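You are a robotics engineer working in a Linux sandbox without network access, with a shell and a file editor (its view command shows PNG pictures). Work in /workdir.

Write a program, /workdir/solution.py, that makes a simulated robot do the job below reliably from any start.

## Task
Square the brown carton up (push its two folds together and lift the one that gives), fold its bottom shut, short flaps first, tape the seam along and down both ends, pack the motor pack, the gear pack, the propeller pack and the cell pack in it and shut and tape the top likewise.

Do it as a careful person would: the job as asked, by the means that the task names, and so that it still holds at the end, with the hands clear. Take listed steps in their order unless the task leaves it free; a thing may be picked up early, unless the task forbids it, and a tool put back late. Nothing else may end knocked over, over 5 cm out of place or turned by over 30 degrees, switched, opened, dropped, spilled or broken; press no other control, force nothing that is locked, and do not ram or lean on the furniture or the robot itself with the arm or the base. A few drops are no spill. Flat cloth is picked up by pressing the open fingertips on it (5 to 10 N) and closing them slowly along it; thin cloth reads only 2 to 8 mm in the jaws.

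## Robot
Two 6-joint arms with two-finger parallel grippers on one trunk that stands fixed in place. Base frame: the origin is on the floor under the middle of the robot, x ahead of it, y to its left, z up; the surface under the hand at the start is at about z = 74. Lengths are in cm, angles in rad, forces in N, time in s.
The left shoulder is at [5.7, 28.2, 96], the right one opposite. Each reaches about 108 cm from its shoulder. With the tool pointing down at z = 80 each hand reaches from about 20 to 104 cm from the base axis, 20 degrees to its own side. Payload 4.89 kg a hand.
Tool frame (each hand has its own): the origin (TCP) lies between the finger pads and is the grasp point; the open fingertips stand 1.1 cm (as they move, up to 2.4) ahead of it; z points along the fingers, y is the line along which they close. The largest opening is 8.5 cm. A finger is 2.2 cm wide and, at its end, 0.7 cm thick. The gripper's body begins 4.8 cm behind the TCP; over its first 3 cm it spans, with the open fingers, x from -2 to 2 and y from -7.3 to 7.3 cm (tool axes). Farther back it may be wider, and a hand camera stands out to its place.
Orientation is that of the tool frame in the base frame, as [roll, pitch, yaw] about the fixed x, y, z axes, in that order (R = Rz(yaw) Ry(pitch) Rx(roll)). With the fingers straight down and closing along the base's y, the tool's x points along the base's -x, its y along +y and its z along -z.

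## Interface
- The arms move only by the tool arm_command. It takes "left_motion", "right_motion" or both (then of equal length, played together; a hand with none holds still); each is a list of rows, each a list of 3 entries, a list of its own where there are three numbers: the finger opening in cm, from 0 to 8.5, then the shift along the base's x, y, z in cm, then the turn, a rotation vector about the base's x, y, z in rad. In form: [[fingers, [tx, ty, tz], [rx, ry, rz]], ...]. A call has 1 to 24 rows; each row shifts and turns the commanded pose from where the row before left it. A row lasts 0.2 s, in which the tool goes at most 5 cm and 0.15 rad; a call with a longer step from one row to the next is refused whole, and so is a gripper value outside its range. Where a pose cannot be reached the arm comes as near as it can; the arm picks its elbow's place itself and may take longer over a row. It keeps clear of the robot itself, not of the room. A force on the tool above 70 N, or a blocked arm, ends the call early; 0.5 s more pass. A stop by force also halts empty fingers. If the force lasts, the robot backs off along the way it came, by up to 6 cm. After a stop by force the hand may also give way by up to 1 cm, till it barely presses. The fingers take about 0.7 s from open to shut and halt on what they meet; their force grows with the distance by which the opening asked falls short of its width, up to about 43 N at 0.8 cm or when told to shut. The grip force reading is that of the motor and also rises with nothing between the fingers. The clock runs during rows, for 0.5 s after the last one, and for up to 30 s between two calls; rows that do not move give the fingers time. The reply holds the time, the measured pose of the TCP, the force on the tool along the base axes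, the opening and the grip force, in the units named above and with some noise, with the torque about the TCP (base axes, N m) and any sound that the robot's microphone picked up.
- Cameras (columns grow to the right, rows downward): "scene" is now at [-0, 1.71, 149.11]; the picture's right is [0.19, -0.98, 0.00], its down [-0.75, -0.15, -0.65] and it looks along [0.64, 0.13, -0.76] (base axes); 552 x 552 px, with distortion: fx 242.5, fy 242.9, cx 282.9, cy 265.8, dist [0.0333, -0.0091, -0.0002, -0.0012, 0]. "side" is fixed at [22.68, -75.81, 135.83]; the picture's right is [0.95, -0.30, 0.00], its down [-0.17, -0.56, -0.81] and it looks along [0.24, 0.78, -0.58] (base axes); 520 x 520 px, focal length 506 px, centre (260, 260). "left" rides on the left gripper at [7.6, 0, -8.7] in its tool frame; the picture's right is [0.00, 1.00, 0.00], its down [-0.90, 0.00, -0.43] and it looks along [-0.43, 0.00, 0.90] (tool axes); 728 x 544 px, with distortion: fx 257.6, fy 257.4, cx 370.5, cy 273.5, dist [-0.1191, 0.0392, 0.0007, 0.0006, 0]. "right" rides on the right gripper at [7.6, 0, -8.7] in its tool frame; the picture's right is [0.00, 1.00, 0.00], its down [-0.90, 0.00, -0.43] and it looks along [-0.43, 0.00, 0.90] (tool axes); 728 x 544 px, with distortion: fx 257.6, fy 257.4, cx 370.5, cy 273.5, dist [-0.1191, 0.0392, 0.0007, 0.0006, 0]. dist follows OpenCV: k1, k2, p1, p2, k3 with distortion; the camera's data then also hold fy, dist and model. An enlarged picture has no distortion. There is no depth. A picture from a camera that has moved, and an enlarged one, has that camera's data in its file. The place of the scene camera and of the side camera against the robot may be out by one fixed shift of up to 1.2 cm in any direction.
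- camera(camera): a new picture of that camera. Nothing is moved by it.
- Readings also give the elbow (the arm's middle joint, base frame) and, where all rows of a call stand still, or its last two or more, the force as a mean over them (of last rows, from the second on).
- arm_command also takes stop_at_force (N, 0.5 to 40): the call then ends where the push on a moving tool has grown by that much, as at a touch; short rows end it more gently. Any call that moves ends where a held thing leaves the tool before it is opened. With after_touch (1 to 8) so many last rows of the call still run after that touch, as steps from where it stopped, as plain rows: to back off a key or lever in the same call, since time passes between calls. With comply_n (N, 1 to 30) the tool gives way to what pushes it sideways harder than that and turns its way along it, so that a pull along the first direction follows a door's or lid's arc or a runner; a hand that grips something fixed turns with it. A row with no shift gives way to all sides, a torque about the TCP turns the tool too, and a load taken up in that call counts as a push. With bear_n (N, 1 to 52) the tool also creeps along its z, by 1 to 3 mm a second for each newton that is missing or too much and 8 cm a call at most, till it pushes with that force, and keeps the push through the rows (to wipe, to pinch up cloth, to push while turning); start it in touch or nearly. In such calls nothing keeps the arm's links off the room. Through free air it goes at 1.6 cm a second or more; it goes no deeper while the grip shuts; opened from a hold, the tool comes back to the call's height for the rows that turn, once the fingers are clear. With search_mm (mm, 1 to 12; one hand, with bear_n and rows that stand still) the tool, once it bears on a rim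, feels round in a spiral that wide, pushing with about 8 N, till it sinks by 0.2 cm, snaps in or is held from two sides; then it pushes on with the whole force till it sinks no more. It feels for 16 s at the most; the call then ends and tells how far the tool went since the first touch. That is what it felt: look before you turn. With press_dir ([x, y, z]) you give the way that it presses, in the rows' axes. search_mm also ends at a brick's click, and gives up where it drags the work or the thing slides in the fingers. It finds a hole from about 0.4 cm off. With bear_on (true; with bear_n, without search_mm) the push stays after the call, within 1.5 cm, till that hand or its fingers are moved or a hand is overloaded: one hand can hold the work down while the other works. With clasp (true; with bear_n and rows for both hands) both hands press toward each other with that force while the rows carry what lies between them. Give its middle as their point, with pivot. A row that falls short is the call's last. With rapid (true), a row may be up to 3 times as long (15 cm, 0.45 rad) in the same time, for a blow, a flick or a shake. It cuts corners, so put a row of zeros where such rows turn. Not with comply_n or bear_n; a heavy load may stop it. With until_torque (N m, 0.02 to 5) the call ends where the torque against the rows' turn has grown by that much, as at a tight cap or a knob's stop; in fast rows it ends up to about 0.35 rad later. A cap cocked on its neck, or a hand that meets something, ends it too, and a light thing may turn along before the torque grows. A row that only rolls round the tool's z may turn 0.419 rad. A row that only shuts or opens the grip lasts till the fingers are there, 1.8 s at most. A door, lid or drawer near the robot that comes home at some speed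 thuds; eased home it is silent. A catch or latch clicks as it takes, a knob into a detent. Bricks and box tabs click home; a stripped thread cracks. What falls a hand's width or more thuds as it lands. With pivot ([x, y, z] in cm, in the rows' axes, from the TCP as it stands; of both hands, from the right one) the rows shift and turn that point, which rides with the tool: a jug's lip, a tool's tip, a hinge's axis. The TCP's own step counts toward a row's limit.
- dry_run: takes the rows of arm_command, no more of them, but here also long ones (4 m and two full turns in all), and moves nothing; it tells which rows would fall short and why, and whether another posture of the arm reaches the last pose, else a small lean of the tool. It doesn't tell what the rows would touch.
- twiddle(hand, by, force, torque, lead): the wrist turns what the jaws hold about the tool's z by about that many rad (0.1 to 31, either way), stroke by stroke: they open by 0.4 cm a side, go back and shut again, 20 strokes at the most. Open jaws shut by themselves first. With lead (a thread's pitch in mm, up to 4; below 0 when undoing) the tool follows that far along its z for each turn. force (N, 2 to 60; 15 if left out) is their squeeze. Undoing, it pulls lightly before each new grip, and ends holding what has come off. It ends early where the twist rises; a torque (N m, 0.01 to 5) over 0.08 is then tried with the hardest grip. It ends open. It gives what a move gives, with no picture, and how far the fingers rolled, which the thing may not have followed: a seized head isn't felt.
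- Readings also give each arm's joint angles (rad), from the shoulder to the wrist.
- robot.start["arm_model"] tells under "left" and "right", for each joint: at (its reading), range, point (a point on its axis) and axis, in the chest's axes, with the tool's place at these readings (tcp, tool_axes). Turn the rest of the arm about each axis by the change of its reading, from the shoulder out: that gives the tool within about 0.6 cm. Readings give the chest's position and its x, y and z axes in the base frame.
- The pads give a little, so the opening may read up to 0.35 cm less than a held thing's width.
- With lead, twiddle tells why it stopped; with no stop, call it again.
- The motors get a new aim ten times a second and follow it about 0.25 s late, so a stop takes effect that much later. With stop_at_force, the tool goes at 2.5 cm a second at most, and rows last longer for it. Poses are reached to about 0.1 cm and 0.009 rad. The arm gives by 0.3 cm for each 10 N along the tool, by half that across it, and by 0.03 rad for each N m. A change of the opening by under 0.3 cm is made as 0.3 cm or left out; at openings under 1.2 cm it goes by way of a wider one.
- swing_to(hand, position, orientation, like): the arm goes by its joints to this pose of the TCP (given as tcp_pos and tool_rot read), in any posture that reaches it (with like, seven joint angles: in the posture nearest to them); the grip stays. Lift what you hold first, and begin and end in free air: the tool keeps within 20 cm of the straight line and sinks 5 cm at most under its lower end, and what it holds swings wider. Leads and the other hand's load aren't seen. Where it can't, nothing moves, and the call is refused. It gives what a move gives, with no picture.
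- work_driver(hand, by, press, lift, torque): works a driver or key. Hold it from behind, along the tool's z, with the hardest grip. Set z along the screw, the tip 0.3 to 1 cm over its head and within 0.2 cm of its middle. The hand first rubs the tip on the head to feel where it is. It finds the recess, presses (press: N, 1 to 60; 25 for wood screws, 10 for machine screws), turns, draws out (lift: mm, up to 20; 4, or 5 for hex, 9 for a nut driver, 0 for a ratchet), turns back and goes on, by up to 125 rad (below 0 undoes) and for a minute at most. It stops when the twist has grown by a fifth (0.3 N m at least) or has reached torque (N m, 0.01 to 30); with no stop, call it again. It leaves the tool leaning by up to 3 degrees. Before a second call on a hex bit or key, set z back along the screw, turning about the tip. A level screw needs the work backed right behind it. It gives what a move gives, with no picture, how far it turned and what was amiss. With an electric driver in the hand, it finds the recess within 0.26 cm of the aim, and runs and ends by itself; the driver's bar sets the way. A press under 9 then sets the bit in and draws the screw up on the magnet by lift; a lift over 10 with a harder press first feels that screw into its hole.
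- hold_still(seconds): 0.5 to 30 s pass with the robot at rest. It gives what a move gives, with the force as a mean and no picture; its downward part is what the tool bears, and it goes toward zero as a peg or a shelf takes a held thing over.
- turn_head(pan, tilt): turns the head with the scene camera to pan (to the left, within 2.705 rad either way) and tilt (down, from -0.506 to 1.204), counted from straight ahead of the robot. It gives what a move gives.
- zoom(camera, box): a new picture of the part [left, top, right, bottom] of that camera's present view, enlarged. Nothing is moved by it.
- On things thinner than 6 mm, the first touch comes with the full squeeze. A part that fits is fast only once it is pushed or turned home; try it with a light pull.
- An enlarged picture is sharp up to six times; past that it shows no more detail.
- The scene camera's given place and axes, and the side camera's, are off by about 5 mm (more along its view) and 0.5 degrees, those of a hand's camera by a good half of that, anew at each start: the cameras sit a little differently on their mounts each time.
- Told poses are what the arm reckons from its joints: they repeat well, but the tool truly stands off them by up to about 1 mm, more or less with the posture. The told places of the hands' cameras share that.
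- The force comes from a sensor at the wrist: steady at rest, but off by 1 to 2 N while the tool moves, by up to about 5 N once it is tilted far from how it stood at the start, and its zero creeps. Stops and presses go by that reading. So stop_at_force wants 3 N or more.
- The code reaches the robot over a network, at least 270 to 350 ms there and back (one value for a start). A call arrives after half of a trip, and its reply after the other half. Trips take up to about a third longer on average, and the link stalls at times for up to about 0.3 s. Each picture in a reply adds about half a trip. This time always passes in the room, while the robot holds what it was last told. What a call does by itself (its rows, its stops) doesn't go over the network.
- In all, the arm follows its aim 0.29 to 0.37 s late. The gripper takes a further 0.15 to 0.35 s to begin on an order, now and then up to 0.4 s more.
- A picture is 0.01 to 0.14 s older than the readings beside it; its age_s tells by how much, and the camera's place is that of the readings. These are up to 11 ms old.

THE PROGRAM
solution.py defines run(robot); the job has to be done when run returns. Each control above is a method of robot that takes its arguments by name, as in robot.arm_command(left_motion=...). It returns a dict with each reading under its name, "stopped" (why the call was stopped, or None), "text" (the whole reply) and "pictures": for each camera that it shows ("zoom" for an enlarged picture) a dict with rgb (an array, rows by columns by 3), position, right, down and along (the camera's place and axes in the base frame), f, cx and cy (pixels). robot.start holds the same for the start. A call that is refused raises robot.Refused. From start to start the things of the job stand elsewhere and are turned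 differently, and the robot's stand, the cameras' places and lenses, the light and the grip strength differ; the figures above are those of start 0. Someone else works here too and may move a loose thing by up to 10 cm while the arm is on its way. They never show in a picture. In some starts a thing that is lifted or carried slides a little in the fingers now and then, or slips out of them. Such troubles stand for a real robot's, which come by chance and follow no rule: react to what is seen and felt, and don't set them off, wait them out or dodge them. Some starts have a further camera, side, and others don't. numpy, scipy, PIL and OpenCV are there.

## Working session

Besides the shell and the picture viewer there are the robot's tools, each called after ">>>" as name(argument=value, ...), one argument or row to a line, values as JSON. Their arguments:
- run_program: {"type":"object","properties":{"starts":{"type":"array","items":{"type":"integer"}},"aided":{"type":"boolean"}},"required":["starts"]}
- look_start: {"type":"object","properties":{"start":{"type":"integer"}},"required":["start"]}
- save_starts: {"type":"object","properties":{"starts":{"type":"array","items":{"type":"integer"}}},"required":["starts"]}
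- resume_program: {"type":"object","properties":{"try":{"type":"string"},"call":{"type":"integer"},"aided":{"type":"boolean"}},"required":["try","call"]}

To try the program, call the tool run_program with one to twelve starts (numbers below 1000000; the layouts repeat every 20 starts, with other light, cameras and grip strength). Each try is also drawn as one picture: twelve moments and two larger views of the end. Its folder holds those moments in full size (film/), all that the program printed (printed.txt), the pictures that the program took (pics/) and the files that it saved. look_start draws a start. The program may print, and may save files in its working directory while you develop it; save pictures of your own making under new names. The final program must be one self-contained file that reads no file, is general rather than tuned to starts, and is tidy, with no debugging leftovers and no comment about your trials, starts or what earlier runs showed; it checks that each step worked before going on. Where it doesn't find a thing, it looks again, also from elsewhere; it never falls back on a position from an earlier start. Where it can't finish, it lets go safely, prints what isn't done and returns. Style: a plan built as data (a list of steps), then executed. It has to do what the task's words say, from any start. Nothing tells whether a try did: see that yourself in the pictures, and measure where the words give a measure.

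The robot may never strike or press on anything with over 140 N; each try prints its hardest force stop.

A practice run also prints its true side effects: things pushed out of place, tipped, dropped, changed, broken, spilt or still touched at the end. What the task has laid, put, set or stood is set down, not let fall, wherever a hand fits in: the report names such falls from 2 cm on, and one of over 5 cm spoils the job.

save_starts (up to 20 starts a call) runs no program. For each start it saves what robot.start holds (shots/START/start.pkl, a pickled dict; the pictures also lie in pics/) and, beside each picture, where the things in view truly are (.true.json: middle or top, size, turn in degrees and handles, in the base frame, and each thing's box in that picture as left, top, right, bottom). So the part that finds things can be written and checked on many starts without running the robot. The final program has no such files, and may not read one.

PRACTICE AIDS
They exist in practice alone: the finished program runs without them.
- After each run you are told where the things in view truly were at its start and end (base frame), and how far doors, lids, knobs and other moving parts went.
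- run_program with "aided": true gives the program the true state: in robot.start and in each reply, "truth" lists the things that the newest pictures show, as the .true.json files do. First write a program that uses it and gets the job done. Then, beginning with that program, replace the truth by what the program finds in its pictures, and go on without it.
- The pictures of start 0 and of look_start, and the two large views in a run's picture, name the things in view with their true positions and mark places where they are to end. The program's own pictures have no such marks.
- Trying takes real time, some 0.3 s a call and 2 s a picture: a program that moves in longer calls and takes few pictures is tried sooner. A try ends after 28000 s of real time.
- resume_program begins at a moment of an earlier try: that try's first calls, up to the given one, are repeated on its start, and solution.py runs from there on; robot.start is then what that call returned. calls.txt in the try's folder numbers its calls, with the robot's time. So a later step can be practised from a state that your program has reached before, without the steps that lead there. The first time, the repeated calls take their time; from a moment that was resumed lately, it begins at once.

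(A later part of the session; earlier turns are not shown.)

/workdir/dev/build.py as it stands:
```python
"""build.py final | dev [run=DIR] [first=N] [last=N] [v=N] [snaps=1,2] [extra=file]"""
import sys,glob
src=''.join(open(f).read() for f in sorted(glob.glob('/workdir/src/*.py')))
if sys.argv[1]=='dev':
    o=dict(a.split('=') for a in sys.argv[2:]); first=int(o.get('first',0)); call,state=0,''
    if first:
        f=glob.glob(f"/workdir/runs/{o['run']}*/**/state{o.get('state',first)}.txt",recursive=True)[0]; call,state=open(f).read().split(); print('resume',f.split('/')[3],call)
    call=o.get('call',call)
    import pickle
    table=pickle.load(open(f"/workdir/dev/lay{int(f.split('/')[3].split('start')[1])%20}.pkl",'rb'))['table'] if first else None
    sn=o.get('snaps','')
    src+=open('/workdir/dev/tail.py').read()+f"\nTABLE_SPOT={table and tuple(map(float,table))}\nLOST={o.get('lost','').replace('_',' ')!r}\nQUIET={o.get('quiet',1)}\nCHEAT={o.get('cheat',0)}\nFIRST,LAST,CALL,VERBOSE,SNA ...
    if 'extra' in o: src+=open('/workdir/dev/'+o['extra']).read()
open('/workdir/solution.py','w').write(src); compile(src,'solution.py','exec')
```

View /workdir/runs/092_start367/film.png

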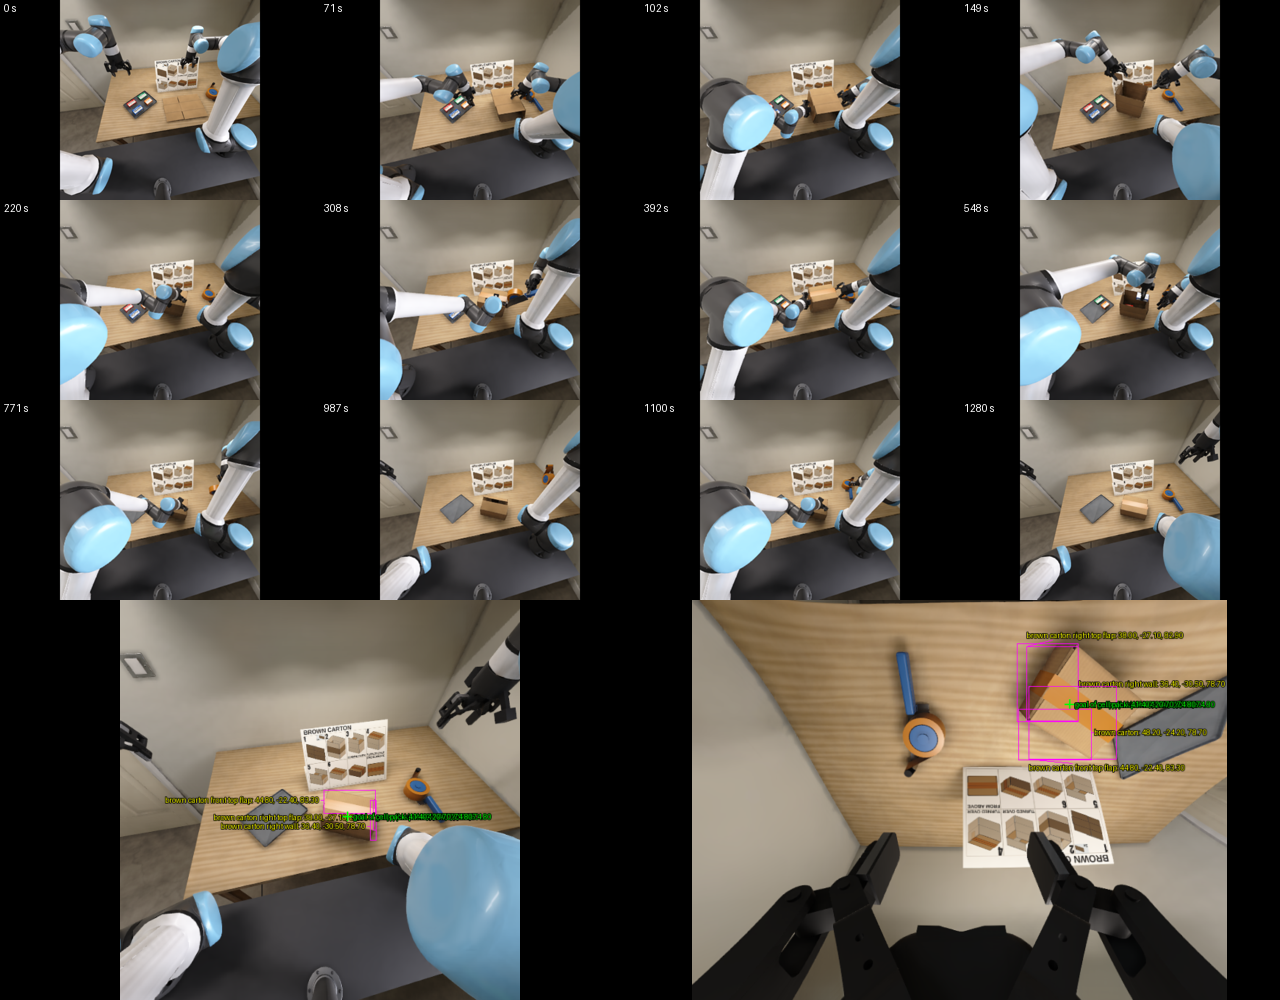

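```bash
cd /workdir && python3 dev/build.py final && cp solution.py backup/solution_093.py && cp -r src backup/src_093 && wc -l solution.py && md5sum solution.py && awk 'length>120' solution.py | wc -l && grep -n "open(\|pickle\|truth\|import \|print(" solution.py && grep -n -i "#.*\(trial\|start [0-9]\|run [0-9]\|earlier\|debug\|todo\)" solution.py; python3 - <<'EOF'
import ast,re,collections
s=open('/workdir/solution.py').read(); t=ast.parse(s)
names=[n.name for n in ast.walk(t) if isinstance(n,(ast.FunctionDef,ast.ClassDef))]
for n in t.body:
    if isinstance(n,ast.Assign):
        names+=[x.id for tg in n.targets for x in ast.walk(tg) if isinstance(x,ast.Name)]
c=collections.Counter(re.findall(r'\w+',s))
print('unused:',[n for n in names if c[n]<2])
EOF
grep -n "def follow_gently" -A10 src/a_core.py
```

```text
2236 solution.py
f1e43139ce2e4698b1777112c58edac2  solution.py
0
7:import math
8:from contextlib import suppress
10:import cv2
11:import numpy as np
12:from scipy.spatial.transform import Rotation
1965:                print(f"Could not lay the tape gun down: {slip}.")
2224:            print(f"Could not {step.what}: {failure}.")
2236:    print("Not done: " + "; ".join(undone) + "." if undone else "Done.")
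unused: []
387:    def follow_gently(self, leg, step, force=25):
388-        if self.follow(leg, step, stop_at_force=force):
389-            raise Failure("a hand met something hard")
390-
391-    def grip(self, hand, opening):
392-        self.follow({hand: [(self.keys[hand][0], opening)]})
393-
394-    def release(self, hand, opening):
395-        self.loads[hand] = NO_LOAD
396-        self.grip(hand, opening)
397-
```

>>> run_program(
  starts=[400,401,402,403,404,405,406,407,408,409,410,411],
)

```text
start 400: the program ran to its end; ended at 1267 s after 507 calls; force stops 0; side effects: none; picture: runs/093_start400/film.png
truly, at the start (base frame, cm): brown carton middle [42.0, -12.7, 74.2], turned -119.0 degrees; motor pack middle [53.4, 13.5, 75.9], turned 118.0 degrees; brown carton inside top [38.5, -10.8, 81.8], turned -119.0 degrees; gear pack middle [61.4, 17.7, 75.7], turned 118.0 degrees; propeller pack middle [47.8, 24.1, 75.6], turned 118.0 degrees; cell pack middle [55.8, 28.3, 76.0], turned 118.0 degrees; carton leaflet middle [76.3, -17.8, 87.3], turned -92.0 degrees; packing tray middle [54.6, 20.9, 74.7], turned 28.0 degrees; brown carton left top flap middle [50.4, -13.9, 74.8], turned to 0.0 degrees (shut 90.0, open 0.0); brown carton front top flap middle [49.3, -16.7, 74.2], turned to 0.0 degrees (shut 90.0, open 0.0); brown carton left wall middle [43.4, -10.1, 74.8], turned to 2.0 degrees (shut 90.0, open 0.0); brown carton back top flap middle [42.1, -29.9, 75.1], turned to 0.0 degrees (shut 90.0, open 0.0); blue tape gun middle [44.4, -49.2, 76.9], turned -9.0 degrees; brown carton back wall middle [34.7, -25.8, 75.1], turned to 178.0 degrees (shut 90.0, open 0.0); brown carton left bottom flap middle [36.5, -6.2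, 74.8], turned to 0.0 degrees (shut 90.0, open 0.0)
truly, at the end (base frame, cm): brown carton middle [49.3, -19.8, 78.7], turned -111.0 degrees; motor pack middle [43.6, -13.2, 76.2], turned 70.0 degrees; brown carton inside top [42.1, -17.0, 74.8], turned -111.0 degrees; gear pack middle [40.3, -21.9, 76.0], turned 69.0 degrees; propeller pack middle [43.6, -13.2, 78.9], turned 70.0 degrees; cell pack middle [40.2, -22.0, 78.9], turned 69.0 degrees; blue tape gun middle [43.8, -49.1, 76.9], turned -10.0 degrees; brown carton right top flap middle [39.4, -23.7, 82.9], turned to 89.9 degrees (shut 90.0, open 0.0)
truly, parts that move: brown carton left top flap turns from 90 (shut) to 0 (open) degrees: 0 at the start, 0 to 92 on the way, 89.9 at the end; brown carton front top flap turns from 90 (shut) to 0 (open) degrees: 0 at the start, -14.5 to 90.3 on the way, 90.2 at the end; brown carton left wall turns from 90 (shut) to 0 (open) degrees: 2 at the start, 2 to 135 on the way, 87.5 at the end; brown carton back top flap turns from 90 (shut) to 0 (open) degrees: 0 at the start, 0 to 90.3 on the way, 90.3 at the end; brown carton back wall turns from 90 (shut) to 0 (open) degrees: 178 at the start, 45 to 178 on the way, 92.5 at the end; brown carton left bottom flap turns from 90 (shut) to 0 (open) degrees: 0 at the start, 0 to 91.6 on the way, 89.7 at the end; brown carton right wall turns from 90 (shut) to 0 (open) degrees: 2 at the start, 2 to 135 on the way, 87.5 at the end; brown carton back bottom flap turns from 90 (shut) to 0 (open) degrees: 0 at the start, -14.3 to 90.3 on the way, 90 at the end
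Could not put the tape gun back after the top: the right hand fell short of its way.
Could not put the tape gun back after the top: the right hand fell short of its way.
Could not put the tape gun back after the top: the right hand fell short of its way.
Could not put the tape gun back after the top: the right hand fell short of its way.
Could not put the tape gun back after the top: the right hand fell short of its way.
Could not check the top's tape: what the right hand held has slipped out.
Not done: put the tape gun back after the top.

start 401: the program ran to its end; ended at 867 s after 365 calls; force stops 0; side effects: none; picture: runs/093_start401/film.png
truly, at the start (base frame, cm): brown carton middle [46.0, 1.7, 74.2], turned -75.0 degrees; motor pack middle [46.2, 23.9, 75.9], turned 111.0 degrees; brown carton inside top [42.2, 0.7, 81.8], turned -75.0 degrees; gear pack middle [54.6, 27.1, 75.7], turned 111.0 degrees; propeller pack middle [41.9, 35.1, 75.6], turned 111.0 degrees; cell pack middle [50.3, 38.3, 76.0], turned 111.0 degrees; brown carton back top flap middle [57.9, -10.7, 75.1], turned to 0.0 degrees (shut 90.0, open 0.0); brown carton back wall middle [49.8, -12.8, 75.1], turned to 178.0 degrees (shut 90.0, open 0.0); brown carton back bottom flap middle [41.7, -14.9, 75.1], turned to 0.0 degrees (shut 90.0, open 0.0); brown carton front top flap middle [54.1, 3.8, 74.2], turned to 0.0 degrees (shut 90.0, open 0.0); packing tray middle [48.3, 31.1, 74.7], turned 21.0 degrees; brown carton left top flap middle [53.0, 6.6, 74.8], turned to 0.0 degrees (shut 90.0, open 0.0); brown carton left wall middle [45.3, 4.6, 74.8], turned to 2.0 degrees (shut 90.0, open 0.0); carton leaflet middle [82.0, -6.5, 87.3], turned -73.0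 degrees; brown carton front bottom flap middle [37.9, -0.4, 74.2], turned to 0.0 degrees (shut 90.0, open 0.0); brown carton left bottom flap middle [37.5, 2.6, 74.8], turned to 0.0 degrees (shut 90.0, open 0.0)
truly, at the end (base frame, cm): brown carton middle [57.7, -21.4, 78.7], turned -120.0 degrees; motor pack middle [53.0, -14.0, 76.2], turned 61.0 degrees; brown carton inside top [51.1, -17.5, 74.8], turned -120.0 degrees; gear pack middle [48.6, -21.9, 76.0], turned 60.0 degrees; propeller pack middle [53.0, -13.9, 78.9], turned 61.0 degrees; cell pack middle [48.6, -21.9, 78.9], turned 60.0 degrees
truly, parts that move: brown carton back top flap turns from 90 (shut) to 0 (open) degrees: 0 at the start, 0 to 90.3 on the way, 90.3 at the end; brown carton back wall turns from 90 (shut) to 0 (open) degrees: 178 at the start, 45 to 178 on the way, 92.5 at the end; brown carton back bottom flap turns from 90 (shut) to 0 (open) degrees: 0 at the start, -13.5 to 90.3 on the way, 90 at the end; brown carton front top flap turns from 90 (shut) to 0 (open) degrees: 0 at the start, -15.1 to 90.3 on the way, 90.3 at the end; brown carton left top flap turns from 90 (shut) to 0 (open) degrees: 0 at the start, 0 to 95.3 on the way, 90 at the end; brown carton left wall turns from 90 (shut) to 0 (open) degrees: 2 at the start, 2 to 135 on the way, 87.5 at the end; brown carton front bottom flap turns from 90 (shut) to 0 (open) degrees: 0 at the start, 0 to 90.3 on the way, 90 at the end; brown carton left bottom flap turns from 90 (shut) to 0 (open) degrees: 0 at the start, 0 to 94.6 on the way, 89.7 at the end
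Done.

start 402: the program ran to its end; ended at 1510 s after 557 calls; force stops 0; side effects: none; picture: runs/093_start402/film.png
truly, at the start (base frame, cm): brown carton middle [75.4, -16.2, 74.2], turned -12.0 degrees; motor pack middle [63.2, 15.7, 75.9], turned -77.0 degrees; brown carton inside top [74.5, -20.1, 81.8], turned -12.0 degrees; gear pack middle [54.5, 13.6, 75.7], turned -77.0 degrees; propeller pack middle [66.0, 4.0, 75.6], turned -77.0 degrees; cell pack middle [57.2, 2.0, 76.0], turned -77.0 degrees; packing tray middle [60.2, 8.8, 74.7], turned -167.0 degrees; brown carton left bottom flap middle [70.7, -23.4, 74.8], turned to 0.0 degrees (shut 90.0, open 0.0); brown carton front bottom flap middle [73.6, -24.4, 74.2], turned to 0.0 degrees (shut 90.0, open 0.0); brown carton left wall middle [72.4, -15.6, 74.8], turned to 2.0 degrees (shut 90.0, open 0.0); brown carton left top flap middle [74.1, -7.8, 74.8], turned to 0.0 degrees (shut 90.0, open 0.0); brown carton front top flap middle [77.1, -8.0, 74.2], turned to 0.0 degrees (shut 90.0, open 0.0); brown carton back bottom flap middle [88.3, -27.6, 75.1], turned to 0.0 degrees (shut 90.0, open 0.0); brown carton back wall middle [90.0, -19.4, 75.1], turned to 178.0 degrees (shut 90.0, open 0.0); brown carton back top flap middle [91.8, -11.2, 75.1], turned to 0.0 degrees (shut 90.0, open 0.0)
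truly, at the end (base frame, cm): brown carton middle [86.7, -29.6, 78.7], turned -176.0 degrees; motor pack middle [90.3, -21.8, 76.2], turned -176.0 degrees; brown carton inside top [86.2, -21.9, 74.8], turned -176.0 degrees; gear pack middle [81.1, -22.1, 76.0], turned -178.0 degrees; propeller pack middle [90.3, -21.6, 78.9], turned -175.0 degrees; cell pack middle [81.2, -22.1, 78.9], turned -179.0 degrees
truly, parts that move: brown carton left bottom flap turns from 90 (shut) to 0 (open) degrees: 0 at the start, 0 to 90 on the way, 89.7 at the end; brown carton front bottom flap turns from 90 (shut) to 0 (open) degrees: 0 at the start, 0 to 90.3 on the way, 90 at the end; brown carton left wall turns from 90 (shut) to 0 (open) degrees: 2 at the start, 2 to 135 on the way, 87.5 at the end; brown carton left top flap turns from 90 (shut) to 0 (open) degrees: 0 at the start, 0 to 90.9 on the way, 89.9 at the end; brown carton front top flap turns from 90 (shut) to 0 (open) degrees: 0 at the start, -16.9 to 90.3 on the way, 90.2 at the end; brown carton back bottom flap turns from 90 (shut) to 0 (open) degrees: 0 at the start, -14.7 to 90.3 on the way, 90 at the end; brown carton back wall turns from 90 (shut) to 0 (open) degrees: 178 at the start, 45 to 178 on the way, 92.5 at the end; brown carton back top flap turns from 90 (shut) to 0 (open) degrees: 0 at the start, 0 to 90.3 on the way, 90.2 at the end
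Could not put the tape gun back after the bottom: what the right hand held has slipped out.
Done.

start 403: the program ran to its end; ended at 861 s after 346 calls; force stops 0; side effects: none; picture: runs/093_start403/film.png
truly, at the start (base frame, cm): brown carton middle [50.4, -13.5, 74.2], turned -82.0 degrees; motor pack middle [58.8, 16.2, 75.9], turned -164.0 degrees; brown carton inside top [46.5, -14.1, 81.8], turned -82.0 degrees; gear pack middle [56.3, 24.9, 75.7], turned -164.0 degrees; propeller pack middle [47.3, 12.9, 75.6], turned -164.0 degrees; cell pack middle [44.8, 21.6, 76.0], turned -164.0 degrees; brown carton back top flap middle [60.9, -27.1, 75.1], turned to 0.0 degrees (shut 90.0, open 0.0); brown carton front top flap middle [58.7, -12.3, 74.2], turned to 0.0 degrees (shut 90.0, open 0.0); brown carton back wall middle [52.6, -28.4, 75.1], turned to 178.0 degrees (shut 90.0, open 0.0); brown carton left top flap middle [57.9, -9.4, 74.8], turned to 0.0 degrees (shut 90.0, open 0.0); brown carton left wall middle [50.0, -10.5, 74.8], turned to 2.0 degrees (shut 90.0, open 0.0); brown carton back bottom flap middle [44.4, -29.6, 75.1], turned to 0.0 degrees (shut 90.0, open 0.0); brown carton front bottom flap middle [42.2, -14.8, 74.2], turned to 0.0 degrees (shut 90.0, open 0.0); brown carton left bottom flap middle [42.1, -11.7, 74.8], turned to 0.0 degrees (shut 90.0, open 0.0); packing tray middle [51.8, 18.9, 74.7], turned 106.0 degrees; carton leaflet middle [89.0, -5.3, 87.3], turned -94.0 degrees
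truly, at the end (base frame, cm): brown carton middle [58.8, -23.6, 78.7], turned -119.0 degrees; motor pack middle [54.1, -16.3, 76.2], turned -119.0 degrees; brown carton inside top [52.1, -19.8, 74.8], turned -119.0 degrees; gear pack middle [49.8, -24.1, 76.0], turned -120.0 degrees; propeller pack middle [54.2, -16.2, 78.9], turned -120.0 degrees; cell pack middle [49.8, -24.1, 78.9], turned -119.0 degrees; brown carton right top flap middle [48.5, -26.0, 82.9], turned to 89.7 degrees (shut 90.0, open 0.0)
truly, parts that move: brown carton back top flap turns from 90 (shut) to 0 (open) degrees: 0 at the start, 0 to 90.1 on the way, 90 at the end; brown carton front top flap turns from 90 (shut) to 0 (open) degrees: 0 at the start, -14.8 to 90.3 on the way, 90 at the end; brown carton back wall turns from 90 (shut) to 0 (open) degrees: 178 at the start, 45 to 178 on the way, 92.4 at the end; brown carton left top flap turns from 90 (shut) to 0 (open) degrees: 0 at the start, 0 to 91.9 on the way, 89.7 at the end; brown carton left wall turns from 90 (shut) to 0 (open) degrees: 2 at the start, 2 to 135 on the way, 87.6 at the end; brown carton back bottom flap turns from 90 (shut) to 0 (open) degrees: 0 at the start, -13.6 to 90.3 on the way, 90 at the end; brown carton front bottom flap turns from 90 (shut) to 0 (open) degrees: 0 at the start, 0 to 90.2 on the way, 90 at the end; brown carton left bottom flap turns from 90 (shut) to 0 (open) degrees: 0 at the start, 0 to 91.2 on the way, 89.7 at the end
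Done.

start 404: the program ran to its end; ended at 892 s after 367 calls; force stops 0; side effects: none; picture: runs/093_start404/film.png
truly, at the start (base frame, cm): brown carton middle [54.7, -7.9, 74.2], turned -115.0 degrees; motor pack middle [61.5, 35.1, 75.9], turned -42.0 degrees; brown carton inside top [51.1, -6.2, 81.8], turned -115.0 degrees; gear pack middle [55.4, 28.5, 75.7], turned -42.0 degrees; propeller pack middle [70.4, 27.1, 75.6], turned -42.0 degrees; cell pack middle [64.4, 20.4, 76.0], turned -42.0 degrees; packing tray middle [62.9, 27.8, 74.7], turned -132.0 degrees; brown carton back top flap middle [56.0, -25.0, 75.1], turned to 0.0 degrees (shut 90.0, open 0.0); brown carton front top flap middle [62.3, -11.4, 74.2], turned to 0.0 degrees (shut 90.0, open 0.0); brown carton left top flap middle [63.2, -8.5, 74.8], turned to 0.0 degrees (shut 90.0, open 0.0); brown carton back wall middle [48.4, -21.5, 75.1], turned to 178.0 degrees (shut 90.0, open 0.0); brown carton left wall middle [56.0, -5.2, 74.8], turned to 2.0 degrees (shut 90.0, open 0.0); brown carton right top flap middle [54.3, -27.6, 74.4], turned to -0.0 degrees (shut 90.0, open 0.0); carton leaflet middle [84.1, -12.7, 87.3], turned -94.0 degrees; brown carton right wall middle [47.1, -24.3, 74.4], turned to 2.0 degrees (shut 90.0, open 0.0); brown carton back bottom flap middle [40.8, -18.0, 75.1], turned to 0.0 degrees (shut 90.0, open 0.0)
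truly, at the end (base frame, cm): brown carton middle [58.1, -21.5, 78.7], turned -119.0 degrees; motor pack middle [53.2, -14.2, 76.2], turned -118.0 degrees; brown carton inside top [51.4, -17.8, 74.8], turned -119.0 degrees; gear pack middle [48.9, -22.7, 76.0], turned -119.0 degrees; propeller pack middle [53.2, -14.4, 78.9], turned -117.0 degrees; cell pack middle [48.9, -22.6, 78.9], turned -119.0 degrees; brown carton right top flap middle [47.8, -24.1, 82.9], turned to 89.8 degrees (shut 90.0, open 0.0)
truly, parts that move: brown carton back top flap turns from 90 (shut) to 0 (open) degrees: 0 at the start, 0 to 90 on the way, 90 at the end; brown carton front top flap turns from 90 (shut) to 0 (open) degrees: 0 at the start, -15.7 to 90.3 on the way, 90.1 at the end; brown carton left top flap turns from 90 (shut) to 0 (open) degrees: 0 at the start, 0 to 92 on the way, 89.8 at the end; brown carton back wall turns from 90 (shut) to 0 (open) degrees: 178 at the start, 45 to 178 on the way, 92.5 at the end; brown carton left wall turns from 90 (shut) to 0 (open) degrees: 2 at the start, 2 to 135 on the way, 87.5 at the end; brown carton right top flap turns from 90 (shut) to 0 (open) degrees: -0 at the start, -0 to 92.9 on the way, 89.8 at the end; brown carton right wall turns from 90 (shut) to 0 (open) degrees: 2 at the start, 2 to 135 on the way, 87.5 at the end; brown carton back bottom flap turns from 90 (shut) to 0 (open) degrees: 0 at the start, -12.5 to 90.3 on the way, 90 at the end
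Done.

start 405: the program ran to its end; ended at 842 s after 364 calls; force stops 0; side effects: none; picture: runs/093_start405/film.png
truly, at the start (base frame, cm): brown carton middle [46.5, -19.2, 74.2], turned -87.0 degrees; motor pack middle [47.3, 16.5, 75.9], turned -15.0 degrees; brown carton inside top [42.5, -19.3, 81.8], turned -87.0 degrees; gear pack middle [45.0, 7.8, 75.7], turned -15.0 degrees; propeller pack middle [58.9, 13.4, 75.6], turned -15.0 degrees; cell pack middle [56.7, 4.7, 76.0], turned -15.0 degrees; packing tray middle [52.0, 10.6, 74.7], turned -105.0 degrees; brown carton back top flap middle [55.5, -33.8, 75.1], turned to 0.0 degrees (shut 90.0, open 0.0); brown carton right top flap middle [55.3, -36.8, 74.4], turned to -0.0 degrees (shut 90.0, open 0.0); brown carton back wall middle [47.2, -34.1, 75.1], turned to 178.0 degrees (shut 90.0, open 0.0); brown carton right wall middle [47.3, -37.2, 74.4], turned to 2.0 degrees (shut 90.0, open 0.0); brown carton right bottom flap middle [39.3, -37.5, 74.4], turned to -0.0 degrees (shut 90.0, open 0.0); brown carton back bottom flap middle [38.8, -34.5, 75.1], turned to 0.0 degrees (shut 90.0, open 0.0); brown carton front top flap middle [54.9, -18.8, 74.2], turned to 0.0 degrees (shut 90.0, open 0.0); blue tape gun middle [52.9, -63.1, 76.9], turned -25.0 degrees; brown carton left top flap middle [54.3, -15.8, 74.8], turned to 0.0 degrees (shut 90.0, open 0.0)
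truly, at the end (base frame, cm): brown carton middle [57.8, -26.8, 78.7], turned -121.0 degrees; motor pack middle [53.4, -19.2, 76.2], turned 60.0 degrees; brown carton inside top [51.3, -22.9, 74.8], turned -121.0 degrees; gear pack middle [48.8, -26.5, 76.0], turned -121.0 degrees; propeller pack middle [53.4, -19.1, 78.9], turned 60.0 degrees; cell pack middle [48.7, -27.2, 78.9], turned -30.0 degrees; brown carton right top flap middle [47.4, -28.9, 82.9], turned to 90.0 degrees (shut 90.0, open 0.0); brown carton right wall middle [45.5, -32.2, 78.7], turned to 87.6 degrees (shut 90.0, open 0.0)
truly, parts that move: brown carton back top flap turns from 90 (shut) to 0 (open) degrees: 0 at the start, 0 to 90.3 on the way, 90.3 at the end; brown carton right top flap turns from 90 (shut) to 0 (open) degrees: -0 at the start, -0 to 97 on the way, 90 at the end; brown carton back wall turns from 90 (shut) to 0 (open) degrees: 178 at the start, 45 to 178 on the way, 92.4 at the end; brown carton right wall turns from 90 (shut) to 0 (open) degrees: 2 at the start, 2 to 135 on the way, 87.6 at the end; brown carton right bottom flap turns from 90 (shut) to 0 (open) degrees: -0 at the start, -0 to 96.4 on the way, 89.7 at the end; brown carton back bottom flap turns from 90 (shut) to 0 (open) degrees: 0 at the start, -14.3 to 90.3 on the way, 90 at the end; brown carton front top flap turns from 90 (shut) to 0 (open) degrees: 0 at the start, -16.5 to 90.3 on the way, 90.3 at the end; brown carton left top flap turns from 90 (shut) to 0 (open) degrees: 0 at the start, 0 to 96.5 on the way, 90 at the end
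Done.

start 406: the program ran to its end; ended at 911 s after 371 calls; force stops 0; side effects: none; picture: runs/093_start406/film.png
truly, at the start (base frame, cm): brown carton middle [60.8, -29.4, 74.2], turned -101.0 degrees; motor pack middle [65.4, 11.3, 75.9], turned -82.0 degrees; brown carton inside top [56.9, -28.7, 81.8], turned -101.0 degrees; gear pack middle [56.5, 10.0, 75.7], turned -82.0 degrees; propeller pack middle [67.1, -0.6, 75.6], turned -82.0 degrees; cell pack middle [58.2, -1.9, 76.0], turned -82.0 degrees; brown carton back wall middle [58.0, -44.2, 75.1], turned to 178.0 degrees (shut 90.0, open 0.0); brown carton back top flap middle [66.3, -45.7, 75.1], turned to 0.0 degrees (shut 90.0, open 0.0); brown carton back bottom flap middle [49.8, -42.6, 75.1], turned to 0.0 degrees (shut 90.0, open 0.0); packing tray middle [61.8, 4.7, 74.7], turned -172.0 degrees; blue tape gun middle [64.2, -68.9, 76.9], turned -16.0 degrees; brown carton front top flap middle [69.0, -31.0, 74.2], turned to 0.0 degrees (shut 90.0, open 0.0); brown carton left wall middle [61.3, -26.5, 74.8], turned to 2.0 degrees (shut 90.0, open 0.0); brown carton left top flap middle [69.2, -27.9, 74.8], turned to 0.0 degrees (shut 90.0, open 0.0); brown carton front bottom flap middle [52.5, -27.9, 74.2], turned to 0.0 degrees (shut 90.0, open 0.0); brown carton left bottom flap middle [53.5, -25.0, 74.8], turned to 0.0 degrees (shut 90.0, open 0.0)
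truly, at the end (base frame, cm): brown carton middle [59.3, -32.3, 78.7], turned -138.0 degrees; motor pack middle [57.3, -24.0, 76.2], turned -138.0 degrees; brown carton inside top [54.1, -26.6, 74.8], turned -138.0 degrees; gear pack middle [50.4, -30.4, 76.0], turned -138.0 degrees; propeller pack middle [57.5, -23.9, 78.9], turned -138.0 degrees; cell pack middle [50.2, -30.5, 78.9], turned -48.0 degrees; brown carton right top flap middle [48.7, -31.3, 82.9], turned to 90.0 degrees (shut 90.0, open 0.0); brown carton right wall middle [46.0, -34.0, 78.7], turned to 87.6 degrees (shut 90.0, open 0.0); brown carton front top flap middle [56.7, -29.5, 83.3], turned to 90.1 degrees (shut 90.0, open 0.0)
truly, parts that move: brown carton back wall turns from 90 (shut) to 0 (open) degrees: 178 at the start, 45 to 178 on the way, 92.4 at the end; brown carton back top flap turns from 90 (shut) to 0 (open) degrees: 0 at the start, 0 to 90.3 on the way, 90.3 at the end; brown carton back bottom flap turns from 90 (shut) to 0 (open) degrees: 0 at the start, -13.9 to 90.3 on the way, 90 at the end; brown carton front top flap turns from 90 (shut) to 0 (open) degrees: 0 at the start, -15.8 to 90.3 on the way, 90.1 at the end; brown carton left wall turns from 90 (shut) to 0 (open) degrees: 2 at the start, 2 to 135 on the way, 87.6 at the end; brown carton left top flap turns from 90 (shut) to 0 (open) degrees: 0 at the start, 0 to 98.6 on the way, 90 at the end; brown carton front bottom flap turns from 90 (shut) to 0 (open) degrees: 0 at the start, 0 to 90.3 on the way, 90 at the end; brown carton left bottom flap turns from 90 (shut) to 0 (open) degrees: 0 at the start, 0 to 95.9 on the way, 89.7 at the end
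Done.

start 407: the program ran to its end; ended at 949 s after 378 calls; force stops 0; side effects: none; picture: runs/093_start407/film.png
truly, at the start (base frame, cm): brown carton middle [40.5, -20.0, 74.2], turned -90.0 degrees; motor pack middle [50.3, 18.6, 75.9], turned -54.0 degrees; brown carton inside top [36.5, -20.0, 81.8], turned -90.0 degrees; gear pack middle [43.0, 13.4, 75.7], turned -54.0 degrees; propeller pack middle [57.4, 8.9, 75.6], turned -54.0 degrees; cell pack middle [50.0, 3.6, 76.0], turned -54.0 degrees; brown carton back top flap middle [48.9, -35.0, 75.1], turned to 0.0 degrees (shut 90.0, open 0.0); carton leaflet middle [70.5, -27.5, 87.3], turned -90.0 degrees; brown carton right top flap middle [48.5, -38.0, 74.4], turned to -0.0 degrees (shut 90.0, open 0.0); brown carton back wall middle [40.5, -35.0, 75.1], turned to 178.0 degrees (shut 90.0, open 0.0); brown carton front top flap middle [48.9, -20.0, 74.2], turned to 0.0 degrees (shut 90.0, open 0.0); brown carton left top flap middle [48.5, -17.0, 74.8], turned to 0.0 degrees (shut 90.0, open 0.0); brown carton right wall middle [40.5, -38.0, 74.4], turned to 2.0 degrees (shut 90.0, open 0.0); brown carton left wall middle [40.5, -17.0, 74.8], turned to 2.0 degrees (shut 90.0, open 0.0); brown carton back bottom flap middle [32.1, -35.0, 75.1], turned to 0.0 degrees (shut 90.0, open 0.0); brown carton right bottom flap middle [32.5, -38.0, 74.4], turned to -0.0 degrees (shut 90.0, open 0.0)
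truly, at the end (base frame, cm): brown carton middle [48.5, -25.5, 78.7], turned -120.0 degrees; motor pack middle [43.9, -18.0, 76.2], turned -31.0 degrees; brown carton inside top [41.8, -21.6, 74.8], turned -120.0 degrees; gear pack middle [39.3, -25.7, 76.0], turned -119.0 degrees; propeller pack middle [43.7, -18.3, 78.9], turned -119.0 degrees; cell pack middle [39.2, -25.9, 78.9], turned -29.0 degrees; brown carton right top flap middle [38.1, -27.8, 82.9], turned to 89.9 degrees (shut 90.0, open 0.0); brown carton front top flap middle [45.2, -23.5, 83.3], turned to 90.2 degrees (shut 90.0, open 0.0); brown carton right wall middle [36.3, -31.1, 78.7], turned to 87.5 degrees (shut 90.0, open 0.0)
truly, parts that move: brown carton back top flap turns from 90 (shut) to 0 (open) degrees: 0 at the start, 0 to 90.2 on the way, 90.2 at the end; brown carton right top flap turns from 90 (shut) to 0 (open) degrees: -0 at the start, -0 to 97.1 on the way, 89.9 at the end; brown carton back wall turns from 90 (shut) to 0 (open) degrees: 178 at the start, 45 to 178 on the way, 92.5 at the end; brown carton front top flap turns from 90 (shut) to 0 (open) degrees: 0 at the start, -16.3 to 90.3 on the way, 90.2 at the end; brown carton left top flap turns from 90 (shut) to 0 (open) degrees: 0 at the start, 0 to 96.7 on the way, 89.9 at the end; brown carton right wall turns from 90 (shut) to 0 (open) degrees: 2 at the start, 2 to 135 on the way, 87.5 at the end; brown carton left wall turns from 90 (shut) to 0 (open) degrees: 2 at the start, 2 to 135 on the way, 87.5 at the end; brown carton back bottom flap turns from 90 (shut) to 0 (open) degrees: 0 at the start, -14.1 to 90.3 on the way, 90 at the end
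Could not pack the motor pack: the fingers met something on their way to the motor pack.
Done.

start 408: the program ran to its end; ended at 1008 s after 409 calls; force stops 0; side effects: none; picture: runs/093_start408/film.png
truly, at the start (base frame, cm): brown carton middle [49.0, -13.7, 74.2], turned -91.0 degrees; motor pack middle [55.6, 19.9, 75.9], turned -20.0 degrees; brown carton inside top [45.0, -13.6, 81.8], turned -91.0 degrees; gear pack middle [52.6, 11.4, 75.7], turned -20.0 degrees; propeller pack middle [67.0, 15.8, 75.6], turned -20.0 degrees; cell pack middle [63.9, 7.4, 76.0], turned -20.0 degrees; brown carton back top flap middle [57.2, -28.8, 75.1], turned to 0.0 degrees (shut 90.0, open 0.0); brown carton back wall middle [48.8, -28.7, 75.1], turned to 178.0 degrees (shut 90.0, open 0.0); packing tray middle [59.8, 13.6, 74.7], turned -110.0 degrees; brown carton back bottom flap middle [40.4, -28.6, 75.1], turned to 0.0 degrees (shut 90.0, open 0.0); brown carton front top flap middle [57.4, -13.8, 74.2], turned to 0.0 degrees (shut 90.0, open 0.0); carton leaflet middle [84.1, -23.7, 87.3], turned -96.0 degrees; brown carton left top flap middle [57.0, -10.8, 74.8], turned to 0.0 degrees (shut 90.0, open 0.0); brown carton left wall middle [49.0, -10.7, 74.8], turned to 2.0 degrees (shut 90.0, open 0.0); brown carton front bottom flap middle [40.6, -13.6, 74.2], turned to 0.0 degrees (shut 90.0, open 0.0); brown carton left bottom flap middle [41.0, -10.6, 74.8], turned to 0.0 degrees (shut 90.0, open 0.0)
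truly, at the end (base frame, cm): brown carton middle [58.3, -27.0, 78.7], turned -121.0 degrees; motor pack middle [53.9, -19.6, 76.2], turned 59.0 degrees; brown carton inside top [51.7, -23.0, 74.8], turned -121.0 degrees; gear pack middle [49.3, -27.6, 76.0], turned -122.0 degrees; propeller pack middle [53.7, -19.6, 78.9], turned 60.0 degrees; cell pack middle [49.3, -27.5, 78.9], turned -121.0 degrees; brown carton right top flap middle [47.9, -29.1, 82.9], turned to 90.0 degrees (shut 90.0, open 0.0); brown carton right wall middle [46.0, -32.4, 78.7], turned to 87.8 degrees (shut 90.0, open 0.0)
truly, parts that move: brown carton back top flap turns from 90 (shut) to 0 (open) degrees: 0 at the start, 0 to 90.3 on the way, 90.3 at the end; brown carton back wall turns from 90 (shut) to 0 (open) degrees: 178 at the start, 45 to 178 on the way, 92.2 at the end; brown carton back bottom flap turns from 90 (shut) to 0 (open) degrees: 0 at the start, -14 to 90.3 on the way, 90 at the end; brown carton front top flap turns from 90 (shut) to 0 (open) degrees: 0 at the start, -15.5 to 90.3 on the way, 90.3 at the end; brown carton left top flap turns from 90 (shut) to 0 (open) degrees: 0 at the start, 0 to 95.6 on the way, 90 at the end; brown carton left wall turns from 90 (shut) to 0 (open) degrees: 2 at the start, 2 to 135 on the way, 87.8 at the end; brown carton front bottom flap turns from 90 (shut) to 0 (open) degrees: 0 at the start, 0 to 90.3 on the way, 90 at the end; brown carton left bottom flap turns from 90 (shut) to 0 (open) degrees: 0 at the start, 0 to 95.6 on the way, 89.7 at the end
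Could not take the tape gun for the bottom: what the right hand held has slipped out.
Done.

start 409: the program ran to its end; ended at 1098 s after 432 calls; force stops 0; side effects: none; picture: runs/093_start409/film.png
truly, at the start (base frame, cm): brown carton middle [51.3, -16.1, 74.2], turned -83.0 degrees; motor pack middle [59.0, 3.3, 75.9], turned 160.0 degrees; brown carton inside top [47.4, -16.6, 81.8], turned -83.0 degrees; gear pack middle [62.1, 11.7, 75.7], turned 160.0 degrees; propeller pack middle [47.7, 7.5, 75.6], turned 160.0 degrees; cell pack middle [50.8, 15.9, 76.0], turned 160.0 degrees; brown carton back top flap middle [61.4, -30.0, 75.1], turned to 0.0 degrees (shut 90.0, open 0.0); brown carton back wall middle [53.1, -31.0, 75.1], turned to 178.0 degrees (shut 90.0, open 0.0); packing tray middle [54.9, 9.6, 74.7], turned 70.0 degrees; blue tape gun middle [56.6, -63.5, 76.9], turned 25.0 degrees; carton leaflet middle [84.0, -22.5, 87.3], turned -91.0 degrees; brown carton back bottom flap middle [44.8, -32.0, 75.1], turned to 0.0 degrees (shut 90.0, open 0.0); brown carton front top flap middle [59.6, -15.1, 74.2], turned to 0.0 degrees (shut 90.0, open 0.0); brown carton left top flap middle [58.9, -12.2, 74.8], turned to 0.0 degrees (shut 90.0, open 0.0); brown carton left wall middle [50.9, -13.1, 74.8], turned to 2.0 degrees (shut 90.0, open 0.0); brown carton front bottom flap middle [43.0, -17.1, 74.2], turned to 0.0 degrees (shut 90.0, open 0.0)
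truly, at the end (base frame, cm): brown carton middle [56.8, -27.3, 78.7], turned -122.0 degrees; motor pack middle [52.5, -19.7, 76.2], turned -121.0 degrees; brown carton inside top [50.3, -23.3, 74.8], turned -122.0 degrees; gear pack middle [47.7, -27.4, 76.0], turned 59.0 degrees; propeller pack middle [52.6, -19.7, 78.9], turned -121.0 degrees; cell pack middle [47.9, -26.7, 78.9], turned 148.0 degrees; brown carton right top flap middle [46.5, -29.3, 82.9], turned to 90.0 degrees (shut 90.0, open 0.0); brown carton right wall middle [44.5, -32.6, 78.7], turned to 88.0 degrees (shut 90.0, open 0.0)
truly, parts that move: brown carton back top flap turns from 90 (shut) to 0 (open) degrees: 0 at the start, 0 to 90.3 on the way, 90.3 at the end; brown carton back wall turns from 90 (shut) to 0 (open) degrees: 178 at the start, 45 to 178 on the way, 92 at the end; brown carton back bottom flap turns from 90 (shut) to 0 (open) degrees: 0 at the start, -12.4 to 90.3 on the way, 90 at the end; brown carton front top flap turns from 90 (shut) to 0 (open) degrees: 0 at the start, -15.3 to 90.3 on the way, 90.2 at the end; brown carton left top flap turns from 90 (shut) to 0 (open) degrees: 0 at the start, 0 to 92.7 on the way, 89.9 at the end; brown carton left wall turns from 90 (shut) to 0 (open) degrees: 2 at the start, 2 to 135 on the way, 88 at the end; brown carton front bottom flap turns from 90 (shut) to 0 (open) degrees: 0 at the start, 0 to 90.3 on the way, 90 at the end; brown carton left bottom flap turns from 90 (shut) to 0 (open) degrees: 0 at the start, 0 to 91.7 on the way, 89.7 at the end
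Could not tape the bottom: what the right hand held has slipped out.
Done.

start 410: the program ran to its end; ended at 1177 s after 471 calls; force stops 0; side effects: none; picture: runs/093_start410/film.png
truly, at the start (base frame, cm): brown carton middle [52.4, -9.2, 74.2], turned -82.0 degrees; motor pack middle [52.7, 19.4, 75.9], turned 49.0 degrees; brown carton inside top [48.5, -9.7, 81.8], turned -82.0 degrees; gear pack middle [59.5, 13.5, 75.7], turned 49.0 degrees; propeller pack middle [60.6, 28.4, 75.6], turned 49.0 degrees; cell pack middle [67.4, 22.5, 76.0], turned 49.0 degrees; brown carton back top flap middle [62.8, -22.9, 75.1], turned to 0.0 degrees (shut 90.0, open 0.0); brown carton back wall middle [54.4, -24.0, 75.1], turned to 178.0 degrees (shut 90.0, open 0.0); brown carton front top flap middle [60.7, -8.0, 74.2], turned to 0.0 degrees (shut 90.0, open 0.0); brown carton left top flap middle [59.9, -5.1, 74.8], turned to 0.0 degrees (shut 90.0, open 0.0); brown carton left wall middle [52.0, -6.2, 74.8], turned to 2.0 degrees (shut 90.0, open 0.0); brown carton back bottom flap middle [46.1, -25.2, 75.1], turned to 0.0 degrees (shut 90.0, open 0.0); brown carton front bottom flap middle [44.1, -10.3, 74.2], turned to 0.0 degrees (shut 90.0, open 0.0); brown carton left bottom flap middle [44.1, -7.3, 74.8], turned to 0.0 degrees (shut 90.0, open 0.0); carton leaflet middle [94.6, -9.0, 87.3], turned -111.0 degrees; packing tray middle [60.0, 20.9, 74.7], turned -41.0 degrees
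truly, at the end (base frame, cm): brown carton middle [61.9, -24.9, 78.7], turned -123.0 degrees; motor pack middle [57.8, -17.5, 76.2], turned 58.0 degrees; brown carton inside top [55.4, -20.7, 74.8], turned -123.0 degrees; gear pack middle [52.5, -25.3, 76.0], turned 57.0 degrees; propeller pack middle [57.8, -17.2, 78.9], turned 57.0 degrees; cell pack middle [52.5, -25.3, 78.9], turned 58.0 degrees; brown carton right top flap middle [51.4, -26.6, 82.9], turned to 89.9 degrees (shut 90.0, open 0.0)
truly, parts that move: brown carton back top flap turns from 90 (shut) to 0 (open) degrees: 0 at the start, 0 to 90.3 on the way, 90.2 at the end; brown carton back wall turns from 90 (shut) to 0 (open) degrees: 178 at the start, 45 to 178 on the way, 92.2 at the end; brown carton front top flap turns from 90 (shut) to 0 (open) degrees: 0 at the start, -15.7 to 90.3 on the way, 90.2 at the end; brown carton left top flap turns from 90 (shut) to 0 (open) degrees: 0 at the start, 0 to 95.7 on the way, 89.9 at the end; brown carton left wall turns from 90 (shut) to 0 (open) degrees: 2 at the start, 2 to 135 on the way, 87.8 at the end; brown carton back bottom flap turns from 90 (shut) to 0 (open) degrees: 0 at the start, -13.7 to 90.3 on the way, 90 at the end; brown carton front bottom flap turns from 90 (shut) to 0 (open) degrees: 0 at the start, 0 to 90.3 on the way, 90 at the end; brown carton left bottom flap turns from 90 (shut) to 0 (open) degrees: 0 at the start, 0 to 96.6 on the way, 89.7 at the end
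Could not tape the bottom: the tape did not take hold on the carton's end.
Could not lay the tape gun down: what the right hand held has slipped out.
Could not take the tape gun for the top: what the right hand held has slipped out.
Done.

start 411: the program ran to its end; ended at 948 s after 384 calls; force stops 0; side effects: none; picture: runs/093_start411/film.png
truly, at the start (base frame, cm): brown carton middle [52.7, -28.2, 74.2], turned -90.0 degrees; motor pack middle [71.9, 9.4, 75.9], turned -117.0 degrees; brown carton inside top [48.8, -28.2, 81.8], turned -90.0 degrees; gear pack middle [63.9, 13.4, 75.7], turned -117.0 degrees; propeller pack middle [66.5, -1.4, 75.6], turned -117.0 degrees; cell pack middle [58.5, 2.7, 76.0], turned -117.0 degrees; brown carton back wall middle [52.9, -43.2, 75.1], turned to 178.0 degrees (shut 90.0, open 0.0); packing tray middle [65.2, 6.0, 74.7], turned 153.0 degrees; brown carton back bottom flap middle [44.5, -43.2, 75.1], turned to 0.0 degrees (shut 90.0, open 0.0); brown carton right wall middle [52.9, -46.2, 74.4], turned to 2.0 degrees (shut 90.0, open 0.0); brown carton right bottom flap middle [44.9, -46.2, 74.4], turned to -0.0 degrees (shut 90.0, open 0.0); brown carton back top flap middle [61.2, -43.1, 75.1], turned to 0.0 degrees (shut 90.0, open 0.0); brown carton right top flap middle [60.9, -46.1, 74.4], turned to -0.0 degrees (shut 90.0, open 0.0); carton leaflet middle [75.9, -32.9, 87.3], turned -88.0 degrees; brown carton front bottom flap middle [44.4, -28.2, 74.2], turned to 0.0 degrees (shut 90.0, open 0.0); brown carton left wall middle [52.7, -25.2, 74.8], turned to 2.0 degrees (shut 90.0, open 0.0)
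truly, at the end (base frame, cm): brown carton middle [54.8, -28.0, 78.7], turned -121.0 degrees; motor pack middle [50.3, -20.8, 76.2], turned -120.0 degrees; brown carton inside top [48.3, -24.1, 74.8], turned -121.0 degrees; gear pack middle [45.5, -28.4, 76.0], turned -120.0 degrees; propeller pack middle [50.2, -20.7, 78.9], turned -120.0 degrees; cell pack middle [45.6, -28.4, 78.9], turned -120.0 degrees; brown carton right top flap middle [44.4, -30.2, 82.9], turned to 89.9 degrees (shut 90.0, open 0.0); brown carton right wall middle [42.6, -33.5, 78.7], turned to 87.6 degrees (shut 90.0, open 0.0); brown carton front top flap middle [51.6, -26.1, 83.3], turned to 90.2 degrees (shut 90.0, open 0.0); brown carton back top flap middle [44.6, -22.6, 83.3], turned to 90.1 degrees (shut 90.0, open 0.0)
truly, parts that move: brown carton back wall turns from 90 (shut) to 0 (open) degrees: 178 at the start, 45 to 178 on the way, 92.4 at the end; brown carton back bottom flap turns from 90 (shut) to 0 (open) degrees: 0 at the start, -12.9 to 90.3 on the way, 90 at the end; brown carton right wall turns from 90 (shut) to 0 (open) degrees: 2 at the start, 2 to 135 on the way, 87.6 at the end; brown carton right bottom flap turns from 90 (shut) to 0 (open) degrees: -0 at the start, -0 to 92 on the way, 89.7 at the end; brown carton back top flap turns from 90 (shut) to 0 (open) degrees: 0 at the start, 0 to 90.1 on the way, 90.1 at the end; brown carton right top flap turns from 90 (shut) to 0 (open) degrees: -0 at the start, -0 to 96.8 on the way, 89.9 at the end; brown carton front bottom flap turns from 90 (shut) to 0 (open) degrees: 0 at the start, 0 to 90.3 on the way, 90 at the end; brown carton left wall turns from 90 (shut) to 0 (open) degrees: 2 at the start,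 2 to 135 on the way, 87.6 at the end
Done.
```

```bash
cd /workdir && python3 dev/sheet.py 093 && sed -n 345,507p runs/093_start400/calls.txt | awk '{printf "%s:%s%s ", $1, int($2), substr($4,1,1)}'; echo; ls runs/093_start400/pics | grep png | tail -45 | tr '\n' ' '; ls runs/093_start400/film
```

```text
093_start400 [('029', '031'), ('186', '189'), ('557', '560')]
093_start401 [('178', '180'), ('408', '410')]
093_start402 [('322', '326'), ('579', '583')]
093_start403 [('157', '159'), ('387', '389')]
093_start404 [('027', '029'), ('180', '183'), ('410', '412')]
093_start405 [('095', '097'), ('173', '176'), ('406', '408')]
093_start406 [('178', '182'), ('415', '417')]
093_start407 [('170', '173'), ('422', '424')]
093_start408 [('135', '137'), ('215', '218'), ('454', '456')]
093_start409 [('256', '258'), ('478', '480')]
093_start410 [('182', '184'), ('260', '262'), ('519', '522')]
093_start411 [('185', '188'), ('431', '433')]
345:836a 346:838a 347:840a 348:842a 349:844a 350:845a 351:848a 352:849a 353:853a 354:854a 355:855a 356:857a 357:858a 358:859a 359:861a 360:862a 361:864a 362:866a 363:868a 364:869a 365:872a 366:872c 367:882a 368:884a 369:886a 370:892a 371:893c 372:902a 373:904a 374:906a 375:912a 376:912c 377:922a 378:923a 379:926a 380:932a 381:932c 382:942a 383:943a 384:946a 385:951a 386:952c 387:961a 388:963a 389:965a 390:971a 391:971c 392:981a 393:982a 394:988a 395:992a 396:992c 397:999a 398:1000a 399:1001a 400:1004a 401:1004c 402:1005c 403:1012a 404:1012c 405:1013c 406:1020a 407:1026a 408:1032a 409:1038a 410:1039a 411:1039c 412:1049a 413:1051a 414:1051c 415:1057a 416:1063a 417:1063c 418:1075a 419:1075c 420:1076c 421:1080a 422:1084a 423:1084c 424:1085c 425:1089a 426:1090a 427:1096a 428:1098a 429:1101a 430:1104a 431:1110a 432:1114a 433:1115a 434:1117a 435:1118a 436:1119c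 437:1119c 438:1124a 439:1124c 440:1132a 441:1134a 442:1134c 443:1137a 444:1141a 445:1143a 446:1145a 447:1146c 448:1151a 449:1152a 450:1158a 451:1160a 452:1160c 453:1162a 454:1164a 455:1165a 456:1166a 457:1167a 458:1169a 459:1170a 460:1172a 461:1174a 462:1175a 463:1176a 464:1178a 465:1179a 466:1180a 467:1181a 468:1183a 469:1184a 470:1186a 471:1188a 472:1189a 473:1190a 474:1191a 475:1193a 476:1195a 477:1197a 478:1199a 479:1201a 480:1204a 481:1205a 482:1206a 483:1207a 484:1210a 485:1212a 486:1213a 487:1214a 488:1216a 489:1217a 490:1219a 491:1220a 492:1223a 493:1224a 494:1225a 495:1229a 496:1229c 497:1239a 498:1241a 499:1242a 500:1244a 501:1244c 502:1251a 503:1255a 504:1255c 505:1260a 506:1260c 507:1266a 
292_right.png 299_left.png 302_left.png 304_left.png 312_left.png 313_right.png 319_left.png 322_left.png 323_right.png 333_left.png 334_right.png 348_left.png 349_right.png 351_right.png 355_right.png 360_right.png 365_right.png 413_right.png 418_right.png 424_right.png 429_right.png 434_right.png 440_right.png 445_left.png 450_left.png 451_right.png 453_left.png 454_right.png 461_right.png 464_right.png 467_right.png 470_left.png 471_right.png 474_left.png 475_right.png 487_left.png 488_right.png 490_right.png 494_right.png 499_right.png 504_right.png 549_right.png 554_right.png 557_left.png 560_right.png 00_0s.png
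01_60s.png
02_101s.png
03_163s.png
04_233s.png
05_327s.png
06_405s.png
07_564s.png
08_775s.png
09_962s.png
10_1133s.png
11_1267s.png
```

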